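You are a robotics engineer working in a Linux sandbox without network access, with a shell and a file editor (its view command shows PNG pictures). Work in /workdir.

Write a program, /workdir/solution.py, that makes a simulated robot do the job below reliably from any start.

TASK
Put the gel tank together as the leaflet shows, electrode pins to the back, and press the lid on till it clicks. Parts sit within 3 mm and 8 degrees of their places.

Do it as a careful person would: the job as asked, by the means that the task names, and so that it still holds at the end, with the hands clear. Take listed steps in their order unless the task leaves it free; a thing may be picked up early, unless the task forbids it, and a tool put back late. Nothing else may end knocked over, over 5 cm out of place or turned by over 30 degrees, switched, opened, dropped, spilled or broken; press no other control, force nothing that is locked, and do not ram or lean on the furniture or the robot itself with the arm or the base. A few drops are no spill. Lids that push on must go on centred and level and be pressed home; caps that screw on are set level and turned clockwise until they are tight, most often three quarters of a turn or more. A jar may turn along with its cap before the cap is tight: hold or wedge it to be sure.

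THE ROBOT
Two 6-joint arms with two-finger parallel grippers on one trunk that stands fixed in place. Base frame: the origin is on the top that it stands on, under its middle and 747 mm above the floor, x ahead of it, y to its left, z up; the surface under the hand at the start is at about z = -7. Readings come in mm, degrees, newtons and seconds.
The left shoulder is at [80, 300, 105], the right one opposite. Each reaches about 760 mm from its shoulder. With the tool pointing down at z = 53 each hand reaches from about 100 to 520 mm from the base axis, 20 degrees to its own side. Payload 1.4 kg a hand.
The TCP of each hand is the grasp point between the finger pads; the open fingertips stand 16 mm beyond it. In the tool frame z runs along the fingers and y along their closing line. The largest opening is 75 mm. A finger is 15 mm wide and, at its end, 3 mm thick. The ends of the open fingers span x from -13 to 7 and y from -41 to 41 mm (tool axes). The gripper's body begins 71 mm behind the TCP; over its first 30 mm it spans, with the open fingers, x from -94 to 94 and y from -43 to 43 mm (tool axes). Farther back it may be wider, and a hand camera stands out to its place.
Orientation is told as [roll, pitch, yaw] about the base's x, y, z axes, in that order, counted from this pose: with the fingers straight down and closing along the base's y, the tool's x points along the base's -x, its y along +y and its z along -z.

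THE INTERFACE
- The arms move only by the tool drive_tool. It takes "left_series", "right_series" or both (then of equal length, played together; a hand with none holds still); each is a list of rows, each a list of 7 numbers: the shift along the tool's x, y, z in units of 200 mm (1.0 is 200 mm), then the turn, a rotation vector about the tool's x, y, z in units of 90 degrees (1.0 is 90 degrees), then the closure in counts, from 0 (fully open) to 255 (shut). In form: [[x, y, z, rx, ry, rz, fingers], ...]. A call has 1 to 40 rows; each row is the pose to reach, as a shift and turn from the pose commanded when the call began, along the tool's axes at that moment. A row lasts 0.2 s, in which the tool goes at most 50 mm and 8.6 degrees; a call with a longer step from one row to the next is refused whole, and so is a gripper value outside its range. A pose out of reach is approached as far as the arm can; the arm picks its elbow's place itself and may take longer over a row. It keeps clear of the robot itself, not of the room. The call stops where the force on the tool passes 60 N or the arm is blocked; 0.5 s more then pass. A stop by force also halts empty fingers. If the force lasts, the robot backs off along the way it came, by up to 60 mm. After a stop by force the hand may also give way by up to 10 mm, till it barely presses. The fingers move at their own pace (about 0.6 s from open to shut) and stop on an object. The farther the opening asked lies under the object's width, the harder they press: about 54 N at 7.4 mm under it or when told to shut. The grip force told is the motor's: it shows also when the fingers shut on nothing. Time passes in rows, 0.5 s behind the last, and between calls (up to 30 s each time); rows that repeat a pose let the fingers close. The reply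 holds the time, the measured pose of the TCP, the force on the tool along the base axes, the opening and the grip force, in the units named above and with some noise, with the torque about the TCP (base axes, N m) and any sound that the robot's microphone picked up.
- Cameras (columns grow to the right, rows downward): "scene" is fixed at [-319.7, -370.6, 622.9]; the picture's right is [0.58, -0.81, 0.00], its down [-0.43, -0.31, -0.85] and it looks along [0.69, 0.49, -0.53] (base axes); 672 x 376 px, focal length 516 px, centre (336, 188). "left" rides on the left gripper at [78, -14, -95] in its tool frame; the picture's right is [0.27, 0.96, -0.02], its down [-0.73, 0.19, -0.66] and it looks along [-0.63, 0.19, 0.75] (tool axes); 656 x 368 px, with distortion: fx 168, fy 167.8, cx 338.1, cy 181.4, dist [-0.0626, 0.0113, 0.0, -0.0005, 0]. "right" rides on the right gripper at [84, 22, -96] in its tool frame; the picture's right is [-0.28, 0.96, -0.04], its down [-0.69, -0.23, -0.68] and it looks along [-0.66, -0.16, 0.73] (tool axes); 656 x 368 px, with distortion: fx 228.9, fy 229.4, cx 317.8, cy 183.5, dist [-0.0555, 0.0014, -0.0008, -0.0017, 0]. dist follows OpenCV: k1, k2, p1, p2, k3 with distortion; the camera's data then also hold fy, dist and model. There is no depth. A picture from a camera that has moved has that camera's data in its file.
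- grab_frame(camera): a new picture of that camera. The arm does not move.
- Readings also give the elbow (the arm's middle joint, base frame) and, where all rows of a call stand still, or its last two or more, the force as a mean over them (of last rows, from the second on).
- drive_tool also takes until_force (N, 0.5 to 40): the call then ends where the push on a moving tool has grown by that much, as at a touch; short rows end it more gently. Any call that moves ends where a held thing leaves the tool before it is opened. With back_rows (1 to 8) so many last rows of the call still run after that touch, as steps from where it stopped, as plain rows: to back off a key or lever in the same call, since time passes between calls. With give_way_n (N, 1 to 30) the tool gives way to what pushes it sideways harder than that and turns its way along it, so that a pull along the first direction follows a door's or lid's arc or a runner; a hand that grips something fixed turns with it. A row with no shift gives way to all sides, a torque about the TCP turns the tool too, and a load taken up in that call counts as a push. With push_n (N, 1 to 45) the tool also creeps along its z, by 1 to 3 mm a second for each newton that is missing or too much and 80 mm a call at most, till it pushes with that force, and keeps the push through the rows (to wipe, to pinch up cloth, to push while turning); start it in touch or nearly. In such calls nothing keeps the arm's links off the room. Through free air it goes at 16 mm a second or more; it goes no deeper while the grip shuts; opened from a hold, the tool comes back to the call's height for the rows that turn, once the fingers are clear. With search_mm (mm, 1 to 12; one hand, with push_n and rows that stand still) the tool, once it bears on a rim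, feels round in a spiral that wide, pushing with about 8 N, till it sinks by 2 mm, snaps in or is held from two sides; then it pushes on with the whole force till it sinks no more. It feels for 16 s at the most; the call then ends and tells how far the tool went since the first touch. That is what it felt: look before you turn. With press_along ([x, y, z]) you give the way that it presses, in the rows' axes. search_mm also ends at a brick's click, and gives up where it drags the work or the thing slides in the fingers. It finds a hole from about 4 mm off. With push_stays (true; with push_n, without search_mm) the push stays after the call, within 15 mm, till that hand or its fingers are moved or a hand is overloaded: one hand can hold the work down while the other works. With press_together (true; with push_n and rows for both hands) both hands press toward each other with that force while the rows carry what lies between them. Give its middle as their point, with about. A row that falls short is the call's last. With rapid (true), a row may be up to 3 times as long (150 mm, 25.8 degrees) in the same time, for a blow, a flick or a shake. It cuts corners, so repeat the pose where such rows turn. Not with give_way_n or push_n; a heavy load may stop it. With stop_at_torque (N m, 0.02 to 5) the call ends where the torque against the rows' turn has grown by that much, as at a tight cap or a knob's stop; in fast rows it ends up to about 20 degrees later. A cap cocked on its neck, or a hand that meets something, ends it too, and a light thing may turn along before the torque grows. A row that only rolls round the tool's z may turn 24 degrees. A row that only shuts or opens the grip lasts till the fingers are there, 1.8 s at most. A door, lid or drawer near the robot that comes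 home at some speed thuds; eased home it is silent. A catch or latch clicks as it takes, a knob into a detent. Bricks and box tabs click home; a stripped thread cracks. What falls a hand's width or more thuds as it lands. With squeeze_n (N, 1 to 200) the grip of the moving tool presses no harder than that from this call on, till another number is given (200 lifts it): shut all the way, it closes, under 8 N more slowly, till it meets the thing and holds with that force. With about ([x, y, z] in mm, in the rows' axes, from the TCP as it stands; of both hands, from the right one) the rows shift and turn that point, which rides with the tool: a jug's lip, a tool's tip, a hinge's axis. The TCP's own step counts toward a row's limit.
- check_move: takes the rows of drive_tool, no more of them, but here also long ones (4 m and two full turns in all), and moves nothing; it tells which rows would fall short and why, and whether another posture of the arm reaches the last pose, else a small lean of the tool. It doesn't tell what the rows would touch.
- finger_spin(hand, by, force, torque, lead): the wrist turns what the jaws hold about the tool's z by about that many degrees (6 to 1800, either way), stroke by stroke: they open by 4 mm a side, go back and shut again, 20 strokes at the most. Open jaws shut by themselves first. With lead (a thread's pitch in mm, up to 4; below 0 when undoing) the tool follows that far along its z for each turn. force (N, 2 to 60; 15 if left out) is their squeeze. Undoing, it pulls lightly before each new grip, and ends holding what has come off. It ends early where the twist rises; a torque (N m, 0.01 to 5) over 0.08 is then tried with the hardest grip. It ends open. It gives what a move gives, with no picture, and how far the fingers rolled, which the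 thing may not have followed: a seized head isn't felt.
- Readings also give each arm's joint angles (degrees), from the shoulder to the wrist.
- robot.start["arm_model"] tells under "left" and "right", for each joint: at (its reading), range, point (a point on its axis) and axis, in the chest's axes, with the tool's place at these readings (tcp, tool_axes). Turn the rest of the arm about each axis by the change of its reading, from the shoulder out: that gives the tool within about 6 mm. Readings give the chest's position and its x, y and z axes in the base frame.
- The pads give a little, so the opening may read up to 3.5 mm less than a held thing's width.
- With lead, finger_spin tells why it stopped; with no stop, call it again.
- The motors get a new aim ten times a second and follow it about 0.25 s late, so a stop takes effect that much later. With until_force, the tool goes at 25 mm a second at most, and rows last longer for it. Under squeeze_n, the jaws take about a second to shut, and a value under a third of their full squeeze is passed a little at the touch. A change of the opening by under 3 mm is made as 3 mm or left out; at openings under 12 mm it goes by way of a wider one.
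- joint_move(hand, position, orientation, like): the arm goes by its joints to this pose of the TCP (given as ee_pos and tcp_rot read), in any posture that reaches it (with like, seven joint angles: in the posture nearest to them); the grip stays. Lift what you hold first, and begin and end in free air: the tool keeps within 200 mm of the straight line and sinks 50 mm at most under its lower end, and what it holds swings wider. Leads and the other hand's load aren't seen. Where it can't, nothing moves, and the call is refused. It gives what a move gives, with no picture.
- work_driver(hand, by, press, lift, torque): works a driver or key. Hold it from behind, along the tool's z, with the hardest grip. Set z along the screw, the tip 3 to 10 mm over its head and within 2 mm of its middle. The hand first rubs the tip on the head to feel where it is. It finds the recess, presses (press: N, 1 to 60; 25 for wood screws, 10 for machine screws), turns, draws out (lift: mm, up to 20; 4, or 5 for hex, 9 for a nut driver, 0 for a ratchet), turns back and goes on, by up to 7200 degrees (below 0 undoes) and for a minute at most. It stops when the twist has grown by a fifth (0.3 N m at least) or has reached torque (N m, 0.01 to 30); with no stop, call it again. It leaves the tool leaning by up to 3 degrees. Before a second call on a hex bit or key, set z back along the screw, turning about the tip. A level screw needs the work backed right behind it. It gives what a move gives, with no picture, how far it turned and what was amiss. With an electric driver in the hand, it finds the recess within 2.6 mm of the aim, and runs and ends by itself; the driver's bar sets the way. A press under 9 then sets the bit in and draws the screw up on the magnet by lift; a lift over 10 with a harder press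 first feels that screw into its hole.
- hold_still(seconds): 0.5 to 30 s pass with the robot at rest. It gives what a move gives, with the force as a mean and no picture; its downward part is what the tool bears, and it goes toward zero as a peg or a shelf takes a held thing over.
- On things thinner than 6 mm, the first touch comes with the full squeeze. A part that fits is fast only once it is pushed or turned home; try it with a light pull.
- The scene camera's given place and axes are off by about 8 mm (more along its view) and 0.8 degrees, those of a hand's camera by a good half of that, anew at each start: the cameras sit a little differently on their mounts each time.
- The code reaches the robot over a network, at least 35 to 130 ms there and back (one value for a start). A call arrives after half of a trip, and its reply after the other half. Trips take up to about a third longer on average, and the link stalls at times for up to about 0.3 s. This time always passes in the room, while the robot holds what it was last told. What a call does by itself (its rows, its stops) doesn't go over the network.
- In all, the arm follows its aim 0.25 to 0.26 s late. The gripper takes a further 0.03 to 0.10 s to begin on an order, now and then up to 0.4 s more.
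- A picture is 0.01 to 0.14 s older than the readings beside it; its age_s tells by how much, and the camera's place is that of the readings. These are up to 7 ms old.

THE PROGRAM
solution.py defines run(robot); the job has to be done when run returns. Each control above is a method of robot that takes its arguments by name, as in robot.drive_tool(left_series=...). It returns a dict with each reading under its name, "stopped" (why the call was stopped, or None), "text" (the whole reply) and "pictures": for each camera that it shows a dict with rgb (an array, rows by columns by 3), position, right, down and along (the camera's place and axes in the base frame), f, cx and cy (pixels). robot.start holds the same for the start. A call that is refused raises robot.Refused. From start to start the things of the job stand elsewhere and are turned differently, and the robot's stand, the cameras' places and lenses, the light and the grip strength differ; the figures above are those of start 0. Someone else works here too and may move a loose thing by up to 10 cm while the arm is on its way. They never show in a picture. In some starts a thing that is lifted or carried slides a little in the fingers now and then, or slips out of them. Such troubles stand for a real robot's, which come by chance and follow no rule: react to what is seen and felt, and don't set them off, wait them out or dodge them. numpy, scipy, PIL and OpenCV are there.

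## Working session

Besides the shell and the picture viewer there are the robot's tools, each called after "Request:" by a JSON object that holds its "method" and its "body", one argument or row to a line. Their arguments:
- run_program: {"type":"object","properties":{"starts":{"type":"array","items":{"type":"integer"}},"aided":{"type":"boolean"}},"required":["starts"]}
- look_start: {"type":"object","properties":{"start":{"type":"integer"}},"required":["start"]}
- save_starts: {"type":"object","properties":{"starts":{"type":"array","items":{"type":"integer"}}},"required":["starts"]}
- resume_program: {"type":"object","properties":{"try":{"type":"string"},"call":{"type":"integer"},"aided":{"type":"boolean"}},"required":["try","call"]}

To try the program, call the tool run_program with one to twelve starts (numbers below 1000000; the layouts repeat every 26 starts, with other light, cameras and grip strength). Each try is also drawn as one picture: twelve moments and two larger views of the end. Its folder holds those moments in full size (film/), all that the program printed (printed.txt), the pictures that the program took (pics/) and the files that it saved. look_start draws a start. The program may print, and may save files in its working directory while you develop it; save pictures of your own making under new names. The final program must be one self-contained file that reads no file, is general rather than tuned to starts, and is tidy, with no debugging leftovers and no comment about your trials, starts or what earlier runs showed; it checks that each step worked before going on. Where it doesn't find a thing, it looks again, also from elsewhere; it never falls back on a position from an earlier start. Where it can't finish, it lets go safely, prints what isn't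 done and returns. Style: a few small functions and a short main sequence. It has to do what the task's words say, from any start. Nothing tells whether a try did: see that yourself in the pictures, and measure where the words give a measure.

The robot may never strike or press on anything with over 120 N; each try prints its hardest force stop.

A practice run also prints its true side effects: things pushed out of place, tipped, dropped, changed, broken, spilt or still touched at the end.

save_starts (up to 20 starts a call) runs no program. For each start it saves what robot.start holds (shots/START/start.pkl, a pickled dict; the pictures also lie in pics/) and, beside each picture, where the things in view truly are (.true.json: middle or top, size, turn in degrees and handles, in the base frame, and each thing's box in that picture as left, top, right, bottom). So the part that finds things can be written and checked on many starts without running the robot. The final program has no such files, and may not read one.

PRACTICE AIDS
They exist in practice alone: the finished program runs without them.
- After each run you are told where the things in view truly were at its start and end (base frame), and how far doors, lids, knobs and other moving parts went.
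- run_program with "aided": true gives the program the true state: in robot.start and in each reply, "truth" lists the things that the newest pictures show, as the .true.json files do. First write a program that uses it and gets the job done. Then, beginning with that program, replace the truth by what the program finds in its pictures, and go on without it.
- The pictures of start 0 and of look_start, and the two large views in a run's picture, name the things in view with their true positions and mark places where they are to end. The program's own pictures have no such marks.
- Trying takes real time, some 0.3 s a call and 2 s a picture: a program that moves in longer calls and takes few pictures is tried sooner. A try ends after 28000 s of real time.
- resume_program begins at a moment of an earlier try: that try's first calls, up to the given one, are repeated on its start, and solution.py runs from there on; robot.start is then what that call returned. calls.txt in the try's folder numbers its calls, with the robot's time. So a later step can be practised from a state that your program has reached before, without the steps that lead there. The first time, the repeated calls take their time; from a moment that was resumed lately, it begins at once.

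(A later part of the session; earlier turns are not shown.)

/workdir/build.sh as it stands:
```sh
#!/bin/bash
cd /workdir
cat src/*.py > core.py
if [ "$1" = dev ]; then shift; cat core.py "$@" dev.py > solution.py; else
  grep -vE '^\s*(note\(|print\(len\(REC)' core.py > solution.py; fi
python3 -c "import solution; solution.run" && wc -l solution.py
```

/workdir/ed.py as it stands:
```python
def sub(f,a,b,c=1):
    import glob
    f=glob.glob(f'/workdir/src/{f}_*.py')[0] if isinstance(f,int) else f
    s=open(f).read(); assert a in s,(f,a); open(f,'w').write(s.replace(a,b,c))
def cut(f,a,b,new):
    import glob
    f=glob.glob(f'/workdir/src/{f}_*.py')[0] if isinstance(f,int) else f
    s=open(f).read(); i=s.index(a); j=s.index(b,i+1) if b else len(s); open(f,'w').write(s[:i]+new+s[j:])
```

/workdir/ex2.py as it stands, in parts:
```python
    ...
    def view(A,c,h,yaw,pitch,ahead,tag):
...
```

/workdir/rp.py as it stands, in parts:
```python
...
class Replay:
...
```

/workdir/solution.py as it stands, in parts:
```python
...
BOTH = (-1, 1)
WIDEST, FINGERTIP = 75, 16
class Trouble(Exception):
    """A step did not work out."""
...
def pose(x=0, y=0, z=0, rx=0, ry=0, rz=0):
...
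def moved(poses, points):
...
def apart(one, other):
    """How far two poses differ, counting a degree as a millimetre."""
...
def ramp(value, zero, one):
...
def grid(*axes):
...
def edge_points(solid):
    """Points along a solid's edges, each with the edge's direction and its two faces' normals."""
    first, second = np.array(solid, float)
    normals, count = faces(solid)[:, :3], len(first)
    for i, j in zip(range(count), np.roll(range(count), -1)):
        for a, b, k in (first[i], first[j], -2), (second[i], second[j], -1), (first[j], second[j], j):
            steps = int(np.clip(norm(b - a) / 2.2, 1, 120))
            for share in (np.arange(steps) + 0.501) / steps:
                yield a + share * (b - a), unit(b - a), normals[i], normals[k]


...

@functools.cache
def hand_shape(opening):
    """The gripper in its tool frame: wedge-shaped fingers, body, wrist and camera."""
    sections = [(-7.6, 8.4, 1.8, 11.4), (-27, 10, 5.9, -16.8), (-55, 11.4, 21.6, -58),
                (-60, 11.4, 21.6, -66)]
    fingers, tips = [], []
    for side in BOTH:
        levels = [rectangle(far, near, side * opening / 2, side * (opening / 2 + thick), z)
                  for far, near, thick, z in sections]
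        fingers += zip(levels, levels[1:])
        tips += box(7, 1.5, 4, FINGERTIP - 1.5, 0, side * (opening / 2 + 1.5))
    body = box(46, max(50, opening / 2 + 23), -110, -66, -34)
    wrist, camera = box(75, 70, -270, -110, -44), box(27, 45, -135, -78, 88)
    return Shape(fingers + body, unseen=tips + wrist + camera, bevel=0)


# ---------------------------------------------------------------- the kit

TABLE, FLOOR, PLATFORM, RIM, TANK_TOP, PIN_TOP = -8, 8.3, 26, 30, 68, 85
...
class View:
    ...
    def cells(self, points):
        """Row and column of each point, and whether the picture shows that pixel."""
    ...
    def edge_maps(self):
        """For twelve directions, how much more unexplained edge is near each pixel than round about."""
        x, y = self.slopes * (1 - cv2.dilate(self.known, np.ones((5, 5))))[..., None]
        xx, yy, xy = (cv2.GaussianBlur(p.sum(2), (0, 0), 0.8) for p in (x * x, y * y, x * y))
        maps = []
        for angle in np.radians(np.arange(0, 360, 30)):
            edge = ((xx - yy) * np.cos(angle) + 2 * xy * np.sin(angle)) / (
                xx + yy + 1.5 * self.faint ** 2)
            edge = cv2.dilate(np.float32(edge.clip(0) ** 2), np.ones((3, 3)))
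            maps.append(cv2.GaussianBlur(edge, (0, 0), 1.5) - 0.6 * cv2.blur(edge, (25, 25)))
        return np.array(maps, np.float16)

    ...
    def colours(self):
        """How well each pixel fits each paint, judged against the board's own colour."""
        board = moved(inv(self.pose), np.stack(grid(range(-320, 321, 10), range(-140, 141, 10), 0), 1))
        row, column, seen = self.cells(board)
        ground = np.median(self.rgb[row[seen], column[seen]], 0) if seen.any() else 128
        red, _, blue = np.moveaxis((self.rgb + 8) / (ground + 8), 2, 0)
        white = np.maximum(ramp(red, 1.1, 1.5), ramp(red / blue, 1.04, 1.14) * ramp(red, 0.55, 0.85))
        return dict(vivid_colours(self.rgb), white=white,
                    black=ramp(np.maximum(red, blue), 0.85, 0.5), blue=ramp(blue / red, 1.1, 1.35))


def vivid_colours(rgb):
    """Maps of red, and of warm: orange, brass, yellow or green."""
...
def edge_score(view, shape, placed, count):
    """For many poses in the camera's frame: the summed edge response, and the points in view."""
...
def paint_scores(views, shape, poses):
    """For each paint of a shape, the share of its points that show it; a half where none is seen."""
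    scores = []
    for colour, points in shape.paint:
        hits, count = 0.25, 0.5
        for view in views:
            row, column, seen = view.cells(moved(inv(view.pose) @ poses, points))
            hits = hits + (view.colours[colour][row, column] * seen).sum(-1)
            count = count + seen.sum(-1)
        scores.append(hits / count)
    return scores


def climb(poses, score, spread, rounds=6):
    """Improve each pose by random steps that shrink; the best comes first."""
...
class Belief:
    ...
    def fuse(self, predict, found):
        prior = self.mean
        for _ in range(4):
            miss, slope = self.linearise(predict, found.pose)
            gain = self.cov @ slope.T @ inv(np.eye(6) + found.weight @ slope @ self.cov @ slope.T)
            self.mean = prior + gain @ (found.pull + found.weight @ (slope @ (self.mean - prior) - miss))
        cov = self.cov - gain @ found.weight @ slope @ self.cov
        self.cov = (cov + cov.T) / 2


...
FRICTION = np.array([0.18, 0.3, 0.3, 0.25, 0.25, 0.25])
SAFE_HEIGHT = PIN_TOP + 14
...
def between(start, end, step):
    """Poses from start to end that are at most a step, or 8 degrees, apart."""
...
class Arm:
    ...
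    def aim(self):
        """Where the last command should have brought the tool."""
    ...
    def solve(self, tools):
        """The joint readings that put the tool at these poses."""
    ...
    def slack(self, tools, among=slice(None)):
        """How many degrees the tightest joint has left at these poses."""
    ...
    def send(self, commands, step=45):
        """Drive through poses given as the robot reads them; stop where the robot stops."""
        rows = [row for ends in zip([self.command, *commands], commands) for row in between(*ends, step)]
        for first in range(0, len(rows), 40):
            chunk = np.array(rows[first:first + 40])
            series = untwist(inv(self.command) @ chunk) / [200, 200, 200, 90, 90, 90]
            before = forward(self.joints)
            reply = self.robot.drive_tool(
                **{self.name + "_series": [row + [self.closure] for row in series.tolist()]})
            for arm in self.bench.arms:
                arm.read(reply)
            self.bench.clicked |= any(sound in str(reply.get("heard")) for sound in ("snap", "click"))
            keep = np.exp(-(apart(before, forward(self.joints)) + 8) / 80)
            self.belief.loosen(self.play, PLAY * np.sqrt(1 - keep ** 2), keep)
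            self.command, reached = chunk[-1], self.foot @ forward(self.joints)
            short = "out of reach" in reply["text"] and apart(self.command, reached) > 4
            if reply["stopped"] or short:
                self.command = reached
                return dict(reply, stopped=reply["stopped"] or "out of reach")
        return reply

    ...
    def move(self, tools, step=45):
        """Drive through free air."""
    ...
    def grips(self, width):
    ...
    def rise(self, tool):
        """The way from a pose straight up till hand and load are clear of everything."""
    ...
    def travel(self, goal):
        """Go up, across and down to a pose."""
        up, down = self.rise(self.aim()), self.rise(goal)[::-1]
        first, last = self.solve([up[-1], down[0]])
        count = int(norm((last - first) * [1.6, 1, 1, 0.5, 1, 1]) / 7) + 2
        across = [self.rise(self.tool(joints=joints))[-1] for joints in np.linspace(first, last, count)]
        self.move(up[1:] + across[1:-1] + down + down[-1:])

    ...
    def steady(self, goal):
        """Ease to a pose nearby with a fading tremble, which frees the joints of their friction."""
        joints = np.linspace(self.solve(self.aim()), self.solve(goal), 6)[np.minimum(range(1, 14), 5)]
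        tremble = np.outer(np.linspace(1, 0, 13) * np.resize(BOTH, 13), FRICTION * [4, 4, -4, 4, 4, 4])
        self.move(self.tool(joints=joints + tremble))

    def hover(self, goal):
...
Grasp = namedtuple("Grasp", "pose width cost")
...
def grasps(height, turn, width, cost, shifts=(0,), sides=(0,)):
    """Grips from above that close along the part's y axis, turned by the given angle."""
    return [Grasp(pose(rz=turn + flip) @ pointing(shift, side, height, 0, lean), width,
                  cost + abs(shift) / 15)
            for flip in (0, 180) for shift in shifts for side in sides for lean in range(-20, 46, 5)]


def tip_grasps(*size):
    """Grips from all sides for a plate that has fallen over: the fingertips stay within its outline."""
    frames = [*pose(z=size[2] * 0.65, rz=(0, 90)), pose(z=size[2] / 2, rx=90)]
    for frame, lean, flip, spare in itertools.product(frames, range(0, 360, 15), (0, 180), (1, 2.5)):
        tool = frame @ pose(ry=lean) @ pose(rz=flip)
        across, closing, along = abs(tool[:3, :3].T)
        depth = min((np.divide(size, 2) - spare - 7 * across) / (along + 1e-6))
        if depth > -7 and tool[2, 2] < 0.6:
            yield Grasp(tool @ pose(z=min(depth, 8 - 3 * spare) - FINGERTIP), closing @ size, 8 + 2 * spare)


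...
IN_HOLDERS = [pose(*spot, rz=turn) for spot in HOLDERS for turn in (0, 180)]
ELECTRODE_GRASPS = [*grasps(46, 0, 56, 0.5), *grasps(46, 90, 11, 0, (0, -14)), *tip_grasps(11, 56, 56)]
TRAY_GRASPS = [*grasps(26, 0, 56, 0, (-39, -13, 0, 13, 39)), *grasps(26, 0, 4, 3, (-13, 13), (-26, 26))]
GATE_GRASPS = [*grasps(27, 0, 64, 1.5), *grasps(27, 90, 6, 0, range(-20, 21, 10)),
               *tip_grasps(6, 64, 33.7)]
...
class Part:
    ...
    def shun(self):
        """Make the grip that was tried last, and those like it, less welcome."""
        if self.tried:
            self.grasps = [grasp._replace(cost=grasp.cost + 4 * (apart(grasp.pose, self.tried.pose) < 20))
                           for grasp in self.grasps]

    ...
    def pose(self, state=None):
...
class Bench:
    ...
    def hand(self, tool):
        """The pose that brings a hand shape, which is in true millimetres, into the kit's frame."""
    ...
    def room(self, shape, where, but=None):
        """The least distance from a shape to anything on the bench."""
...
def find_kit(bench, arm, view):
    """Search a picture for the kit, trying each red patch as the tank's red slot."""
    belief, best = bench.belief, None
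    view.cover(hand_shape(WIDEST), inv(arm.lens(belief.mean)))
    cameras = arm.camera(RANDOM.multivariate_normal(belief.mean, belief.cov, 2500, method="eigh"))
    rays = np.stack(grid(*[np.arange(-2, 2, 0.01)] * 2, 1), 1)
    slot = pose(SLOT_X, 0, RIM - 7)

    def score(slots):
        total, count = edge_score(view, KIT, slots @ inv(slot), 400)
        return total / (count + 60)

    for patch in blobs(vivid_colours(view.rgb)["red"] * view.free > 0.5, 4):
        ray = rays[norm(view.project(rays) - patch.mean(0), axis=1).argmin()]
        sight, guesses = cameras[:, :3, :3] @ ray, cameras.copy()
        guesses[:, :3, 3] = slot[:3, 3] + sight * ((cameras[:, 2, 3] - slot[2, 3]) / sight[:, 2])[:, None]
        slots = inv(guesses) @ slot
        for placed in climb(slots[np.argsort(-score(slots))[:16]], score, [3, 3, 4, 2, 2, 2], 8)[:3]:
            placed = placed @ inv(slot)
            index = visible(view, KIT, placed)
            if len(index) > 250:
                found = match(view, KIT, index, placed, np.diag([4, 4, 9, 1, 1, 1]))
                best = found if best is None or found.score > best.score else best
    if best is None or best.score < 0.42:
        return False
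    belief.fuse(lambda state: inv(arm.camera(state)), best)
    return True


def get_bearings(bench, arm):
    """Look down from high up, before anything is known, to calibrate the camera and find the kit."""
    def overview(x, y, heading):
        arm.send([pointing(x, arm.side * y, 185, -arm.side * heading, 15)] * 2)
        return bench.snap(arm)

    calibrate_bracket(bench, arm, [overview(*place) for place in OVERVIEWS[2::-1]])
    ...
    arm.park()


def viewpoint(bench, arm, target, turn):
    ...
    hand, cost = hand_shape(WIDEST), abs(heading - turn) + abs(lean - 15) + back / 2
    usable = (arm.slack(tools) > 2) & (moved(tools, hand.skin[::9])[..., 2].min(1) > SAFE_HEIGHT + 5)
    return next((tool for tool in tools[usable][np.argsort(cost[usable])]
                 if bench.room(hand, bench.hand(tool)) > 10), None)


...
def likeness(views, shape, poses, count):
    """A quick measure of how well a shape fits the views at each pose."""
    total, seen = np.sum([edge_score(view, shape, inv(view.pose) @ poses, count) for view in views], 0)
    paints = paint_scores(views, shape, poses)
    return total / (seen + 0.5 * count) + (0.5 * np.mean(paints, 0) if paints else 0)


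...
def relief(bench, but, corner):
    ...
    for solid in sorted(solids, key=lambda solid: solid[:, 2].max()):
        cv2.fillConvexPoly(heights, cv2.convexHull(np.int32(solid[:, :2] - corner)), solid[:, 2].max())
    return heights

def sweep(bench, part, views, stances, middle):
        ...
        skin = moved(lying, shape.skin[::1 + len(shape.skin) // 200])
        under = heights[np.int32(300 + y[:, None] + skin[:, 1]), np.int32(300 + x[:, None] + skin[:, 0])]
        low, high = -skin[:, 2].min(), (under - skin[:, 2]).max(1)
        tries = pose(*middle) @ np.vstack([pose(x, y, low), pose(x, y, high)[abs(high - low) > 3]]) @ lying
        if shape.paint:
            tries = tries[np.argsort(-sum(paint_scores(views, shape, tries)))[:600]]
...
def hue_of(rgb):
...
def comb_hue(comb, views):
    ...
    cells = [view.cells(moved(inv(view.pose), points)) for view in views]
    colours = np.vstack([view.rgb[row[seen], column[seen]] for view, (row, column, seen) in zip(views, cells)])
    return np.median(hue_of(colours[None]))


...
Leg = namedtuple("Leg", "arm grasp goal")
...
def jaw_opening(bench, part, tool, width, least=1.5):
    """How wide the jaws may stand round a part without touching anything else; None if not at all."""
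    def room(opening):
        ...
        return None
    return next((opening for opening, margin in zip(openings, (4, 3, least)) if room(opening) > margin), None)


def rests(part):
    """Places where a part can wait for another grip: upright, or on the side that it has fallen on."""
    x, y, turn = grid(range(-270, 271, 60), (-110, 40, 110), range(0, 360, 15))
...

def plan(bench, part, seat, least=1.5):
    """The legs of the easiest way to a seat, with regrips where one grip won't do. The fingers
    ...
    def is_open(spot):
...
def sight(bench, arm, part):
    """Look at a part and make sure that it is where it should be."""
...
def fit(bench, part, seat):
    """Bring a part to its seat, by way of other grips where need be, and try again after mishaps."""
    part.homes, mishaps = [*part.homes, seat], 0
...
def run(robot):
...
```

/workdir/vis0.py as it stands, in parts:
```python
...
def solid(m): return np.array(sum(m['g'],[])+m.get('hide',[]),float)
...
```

```bash
cd /workdir && python3 - <<'E'
from ed import *
sub(1,'''        for a, b, k in (first[i], first[j], -2), (second[i], second[j], -1), (first[j], second[j], j):
''','''        edges = (first[i], first[j], -2), (second[i], second[j], -1), (first[j], second[j], j)
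        for a, b, k in edges:
''')
sub(2,'"""For twelve directions, how much more unexplained edge is near each pixel than round about."""','"""For twelve directions, how much unexplained edge stands out near each pixel."""')
sub(2,'''        board = moved(inv(self.pose), np.stack(grid(range(-320, 321, 10), range(-140, 141, 10), 0), 1))
        row, column, seen = self.cells(board)
''','''        board = np.stack(grid(range(-320, 321, 10), range(-140, 141, 10), 0), 1)
        row, column, seen = self.cells(moved(inv(self.pose), board))
''')
sub(2,'''        white = np.maximum(ramp(red, 1.1, 1.5), ramp(red / blue, 1.04, 1.14) * ramp(red, 0.55, 0.85))
        return dict(vivid_colours(self.rgb), white=white,
''','''        cream = ramp(red / blue, 1.04, 1.14) * ramp(red, 0.55, 0.85)
        return dict(vivid_colours(self.rgb), white=np.maximum(ramp(red, 1.1, 1.5), cream),
''')
sub(2,'"""For each paint of a shape, the share of its points that show it; a half where none is seen."""','"""For each paint of a shape, the share of its points that show it; a half if none is seen."""')
sub(2,'''            self.mean = prior + gain @ (found.pull + found.weight @ (slope @ (self.mean - prior) - miss))
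''','''            surprise = slope @ (self.mean - prior) - miss
            self.mean = prior + gain @ (found.pull + found.weight @ surprise)
''')
sub(3,'''        rows = [row for ends in zip([self.command, *commands], commands) for row in between(*ends, step)]
''','''        rows = [row for start, end in zip([self.command, *commands], commands)
                for row in between(start, end, step)]
''')
sub(3,'''            self.bench.clicked |= any(sound in str(reply.get("heard")) for sound in ("snap", "click"))
''','''            self.bench.clicked |= any(word in str(reply.get("heard")) for word in ("snap", "click"))
''')
sub(3,'''        across = [self.rise(self.tool(joints=joints))[-1] for joints in np.linspace(first, last, count)]
''','''        across = [self.rise(tool)[-1] for tool in self.tool(joints=np.linspace(first, last, count))]
''')
sub(3,'''        joints = np.linspace(self.solve(self.aim()), self.solve(goal), 6)[np.minimum(range(1, 14), 5)]
        tremble = np.outer(np.linspace(1, 0, 13) * np.resize(BOTH, 13), FRICTION * [4, 4, -4, 4, 4, 4])
        self.move(self.tool(joints=joints + tremble))
''','''        joints = np.linspace(*self.solve([self.aim(), goal]), 6)[np.minimum(range(1, 14), 5)]
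        tremble = np.linspace(4, 0, 13) * np.resize(BOTH, 13)
        self.move(self.tool(joints=joints + np.outer(tremble, FRICTION * [1, 1, -1, 1, 1, 1])))
''')
sub(4,'''            for flip in (0, 180) for shift in shifts for side in sides for lean in range(-20, 46, 5)]''','''            for flip, shift, side in itertools.product((0, 180), shifts, sides)
            for lean in range(-20, 46, 5)]''')
sub(4,'"""Grips from all sides for a plate that has fallen over: the fingertips stay within its outline."""','"""Grips from all sides for a fallen plate: the fingertips stay within its outline."""')
sub(4,'''    for frame, lean, flip, spare in itertools.product(frames, range(0, 360, 15), (0, 180), (1, 2.5)):
        tool = frame @ pose(ry=lean) @ pose(rz=flip)
''','''    tools = [frame @ pose(ry=lean) @ pose(rz=flip)
             for frame in frames for lean in range(0, 360, 15) for flip in (0, 180)]
    for tool, spare in itertools.product(tools, (1, 2.5)):
''')
sub(4,'''            yield Grasp(tool @ pose(z=min(depth, 8 - 3 * spare) - FINGERTIP), closing @ size, 8 + 2 * spare)''','''            yield Grasp(tool @ pose(z=min(depth, 8 - 3 * spare) - FINGERTIP), closing @ size,
                        8 + 2 * spare)''')
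sub(4,'(0, -14)), *tip_grasps(11, 56, 56)]','(0, -14)),\n                    *tip_grasps(11, 56, 56)]')
sub(4,'13, 39)), *grasps(26, 0, 4','13, 39)),\n               *grasps(26, 0, 4')
sub(4,'''            self.grasps = [grasp._replace(cost=grasp.cost + 4 * (apart(grasp.pose, self.tried.pose) < 20))
                           for grasp in self.grasps]''','''            self.grasps = [Grasp(tool, width, cost + 4 * (apart(tool, self.tried.pose) < 20))
                           for tool, width, cost in self.grasps]''')
sub(5,'''        guesses[:, :3, 3] = slot[:3, 3] + sight * ((cameras[:, 2, 3] - slot[2, 3]) / sight[:, 2])[:, None]
        slots = inv(guesses) @ slot
        for placed in climb(slots[np.argsort(-score(slots))[:16]], score, [3, 3, 4, 2, 2, 2], 8)[:3]:
            placed = placed @ inv(slot)
''','''        guesses[:, :3, 3] = slot[:3, 3] + sight * (cameras - slot)[:, 2, 3:] / sight[:, 2:]
        slots = inv(guesses) @ slot
        slots = climb(slots[np.argsort(-score(slots))[:16]], score, [3, 3, 4, 2, 2, 2], 8)
        for placed in slots[:3] @ inv(slot):
''')
sub(5,'"""Look down from high up, before anything is known, to calibrate the camera and find the kit."""','"""Look down from high up to calibrate the camera and find the kit."""')
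sub(5,'''    usable = (arm.slack(tools) > 2) & (moved(tools, hand.skin[::9])[..., 2].min(1) > SAFE_HEIGHT + 5)
''','''    lowest = moved(tools, hand.skin[::9])[..., 2].min(1)
    usable = (arm.slack(tools) > 2) & (lowest > SAFE_HEIGHT + 5)
''')
sub(5,'''    total, seen = np.sum([edge_score(view, shape, inv(view.pose) @ poses, count) for view in views], 0)
    paints = paint_scores(views, shape, poses)
''','''    edges = [edge_score(view, shape, inv(view.pose) @ poses, count) for view in views]
    (total, seen), paints = np.sum(edges, 0), paint_scores(views, shape, poses)
''')
sub(5,'''        cv2.fillConvexPoly(heights, cv2.convexHull(np.int32(solid[:, :2] - corner)), solid[:, 2].max())
''','''        outline = cv2.convexHull(np.int32(solid[:, :2] - corner))
        cv2.fillConvexPoly(heights, outline, solid[:, 2].max())
''')
sub(5,'''        under = heights[np.int32(300 + y[:, None] + skin[:, 1]), np.int32(300 + x[:, None] + skin[:, 0])]
''','''        under = heights[np.int32(300 + y[:, None] + skin[:, 1]),
                        np.int32(300 + x[:, None] + skin[:, 0])]
''')
sub(5,'''        tries = pose(*middle) @ np.vstack([pose(x, y, low), pose(x, y, high)[abs(high - low) > 3]]) @ lying
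''','''        spots = np.vstack([pose(x, y, low), pose(x, y, high)[abs(high - low) > 3]])
        tries = pose(*middle) @ spots @ lying
''')
sub(5,'''    colours = np.vstack([view.rgb[row[seen], column[seen]] for view, (row, column, seen) in zip(views, cells)])
    return np.median(hue_of(colours[None]))
''','''    colours = [view.rgb[row, column][seen] for view, (row, column, seen) in zip(views, cells)]
    return np.median(hue_of(np.vstack(colours)[None]))
''')
sub(6,'"""How wide the jaws may stand round a part without touching anything else; None if not at all."""','"""How wide the jaws may stand round a part without touching anything else, if at all."""')
sub(6,'''    return next((opening for opening, margin in zip(openings, (4, 3, least)) if room(opening) > margin), None)
''','''    return next((opening for opening, margin in zip(openings, (4, 3, least))
                 if room(opening) > margin), None)
''')
sub(6,'"""Places where a part can wait for another grip: upright, or on the side that it has fallen on."""','"""Places where a part can wait for another grip: upright, or on the side that it lies on."""')
sub(6,'''def plan(bench''','''def cheapest_route(costs, goals):
    """Up to four carries, each as (from, to, grip), that lead from spot 0 to one of the goals."""
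    ahead = [np.where(np.isin(np.arange(len(costs)), goals), 0, np.inf)]
    for _ in range(4):
        ahead.append(np.minimum(ahead[-1], (costs + (costs + ahead[-1][:, None]).min(0)).min(1)))
    if np.isinf(ahead.pop()[0]):
        return []
    route, here = [], 0
    while here not in goals:
        totals = costs[here] + costs + ahead.pop()[:, None]
        there, grip = np.unravel_index(totals.argmin(), costs.shape)
        route.append((here, there, grip))
        here = there
    return route


def plan(bench''')
cut(6,'''    @functools.cache
    def is_clear''',None,'''    @functools.cache
    def is_clear(spot, grip):
        tool, width, _ = grips[grip][1]
        return (part.arm and not spot) or jaw_opening(bench, part, spots[spot] @ tool, width, least)

    while route := cheapest_route(costs, range(1, 1 + len(seats))):
        blocked = [(spot, grip) for *ends, grip in route for spot in ends
                   if not (is_open(spot) and is_clear(spot, grip))]
        if not blocked:
            return [Leg(*grips[grip], spots[there]) for _, there, grip in route]
        for spot, grip in blocked:
            costs[spot, grip if is_open(spot) else slice(None)] = np.inf
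    if least > 0:
        return plan(bench, part, seat, -least)
    raise Trouble(f"no grip brings the {part.name} to its place")


''')
sub(7,'"""Bring a part to its seat, by way of other grips where need be, and try again after mishaps."""','"""Bring a part to its seat, regripping where need be, and try again after mishaps."""')
E
./build.sh; awk 'length>100' solution.py; cat rp.py | head -60
```

```text
1455 solution.py
import pickle, glob, cv2, numpy as np
import core
from core import *
from mont import mont
class End(Exception): pass
class Replay:
    class Refused(Exception): pass
    def __init__(s, run):
        s.dir = 'runs/' + run; s.start, s.log = pickle.load(open(s.dir + '/log.pkl', 'rb'))[:2]; s.i = 0
    def pic(s, i):
        name, kw, r = s.log[i]; c = kw['camera']
        files = sorted((f for f in glob.glob(s.dir + '/pics/*.png') if '/000_' not in f), key=lambda f: int(f.split('/')[-1].split('_')[0]))
        f = files[sum(n == 'grab_frame' for n, _, _ in s.log[:i])]; assert c in f
        return dict(r['pictures'][c], rgb=cv2.imread(f)[..., ::-1])
    def __getattr__(s, name):
        def call(**kw):
            if s.i >= len(s.log): raise End('end of log')
            n, k, r = s.log[s.i]
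            if n != name: raise End(f'diverged at {s.i}: {n} vs {name}')
            if name == 'grab_frame': r = dict(r, pictures={k['camera']: s.pic(s.i)})
            s.i += 1; return r
        return call
def overlay(view, things, z=2, cam=None, hand=None, im=None, col=(0,255,255)):
    cam = view.pose if cam is None else cam
    if im is None: im = cv2.resize(np.asarray(view.picture['rgb'])[..., ::-1].astype(np.uint8), None, fx=z, fy=z, interpolation=cv2.INTER_CUBIC)
    free = view.free.copy()
    th = [(s, inv(cam) @ w) for s, w in things]
    if hand: th.append(hand)
    for k,(s, w) in enumerate(th):
        pts = moved(w, s.points); eye = inv(w)[:3, 3]
        view.free[3:-3,3:-3] = 1
        i = np.flatnonzero(view.cells(pts)[2] & s.shows(eye))
        if not len(i): continue
        i = i[~s.hides(s.points[i], eye, -0.03 - s.bevel)]
        for j,(o, ow) in enumerate(th):
            if j!=k and len(i): i = i[~o.hides(moved(inv(ow), pts[i]), inv(ow)[:3,3], -0.5)]
        for u, v in (view.project(pts[i]) + 0.5) * z:
            if 0 <= v < im.shape[0] and 0 <= u < im.shape[1]: im[int(v), int(u)] = col if s is KIT else (255,0,255) if hand and s is hand[0] else (0,255,0)
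    view.free[:] = free
    return im
H = dict(lid=33, electrode=76, tray=26, gate=33.7, comb=32.5)
def kit_truth(tr, ref=None):
    """kit pose in base, scale, list of (name, x,y,z(bottom),yaw,tilt) in nominal kit frame"""
    tr = tr['things'] if isinstance(tr, dict) else tr
    ref = ref or tr
    sc = [t for t in ref if 'board' in t['name']][0]['size'][0] / 680
    t = [t for t in ref if t['name'] == 'gel tank'][0]
    z0 = (t['foot_top_z'][0] + t['foot_top_z'][1] - 68 * sc + t['centre'][2] - 34 * sc) / 3
    K = pose(*t['centre'][:2], z0, rz=t['yaw']); out = []
    for p in tr:
        k = [k for k in H if k in p['name']]
        if not k: continue
        c = moved(inv(K), np.array([p['centre']]))[0] / sc
        out.append((p['name'], c[0], c[1], c[2] - H[k[0]] / 2, (p['yaw'] - t['yaw'] + 180) % 360 - 180, p['tilt']))
    return K, sc, out
def start_truth(run):
    import json, os
    T = {}
    st = pickle.load(open('runs/' + run + '/log.pkl', 'rb'))[0]
    if 'truth' in st:
```

```bash
cd /workdir && cat > t27.py <<'E'
"""replay a run with the clean solution.py and compare its commands with the logged ones"""
import sys
from rp import *
import solution
class Cmp(Replay):
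    worst=0
    def __getattr__(s,name):
        call=Replay.__getattr__(s,name)
        def c(**kw):
            r=call(**kw); old=s.log[s.i-1][1]
            if name=='drive_tool':
                (k,a),=kw.items(); b=old.get(k)
                d=np.inf if b is None or len(a)!=len(b) else abs((np.array(a)-b)*[200,200,200,90,90,90,1]).max()
                if d>max(2*s.worst,1e-3): print(s.i,'diff',d)
                s.worst=max(s.worst,d)
            return r
        return c
R=Cmp(sys.argv[1])
try: solution.run(R)
except End as e: print(e)
print(sys.argv[1],R.i,len(R.log),R.worst)
E
(timeout 560 python3 t27.py 019_start54 &  timeout 560 python3 t27.py 019_start68; wait)
```

```text
111 diff 0.002871473965903714
120 diff 0.009647968661042478
The tank is together and the lid has clicked.
019_start54 424 424 0.04013445757777845
96 diff 0.016052326111435575
217 diff 0.04330419967605095
222 diff 0.09156023201108528
The tank is together and the lid has clicked.
019_start68 401 401 0.3555227245939402
```

```bash
cd /workdir && mkdir -p keep/src020 && cp src/*.py keep/src020/ && cp solution.py keep/solution020.py && grep -n -E "note\(|REC|pickle|open\(" solution.py
```

```text
1200:    def is_open(spot):
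1210:                   if not (is_open(spot) and is_clear(spot, grip))]
1214:            costs[spot, grip if is_open(spot) else slice(None)] = np.inf
```

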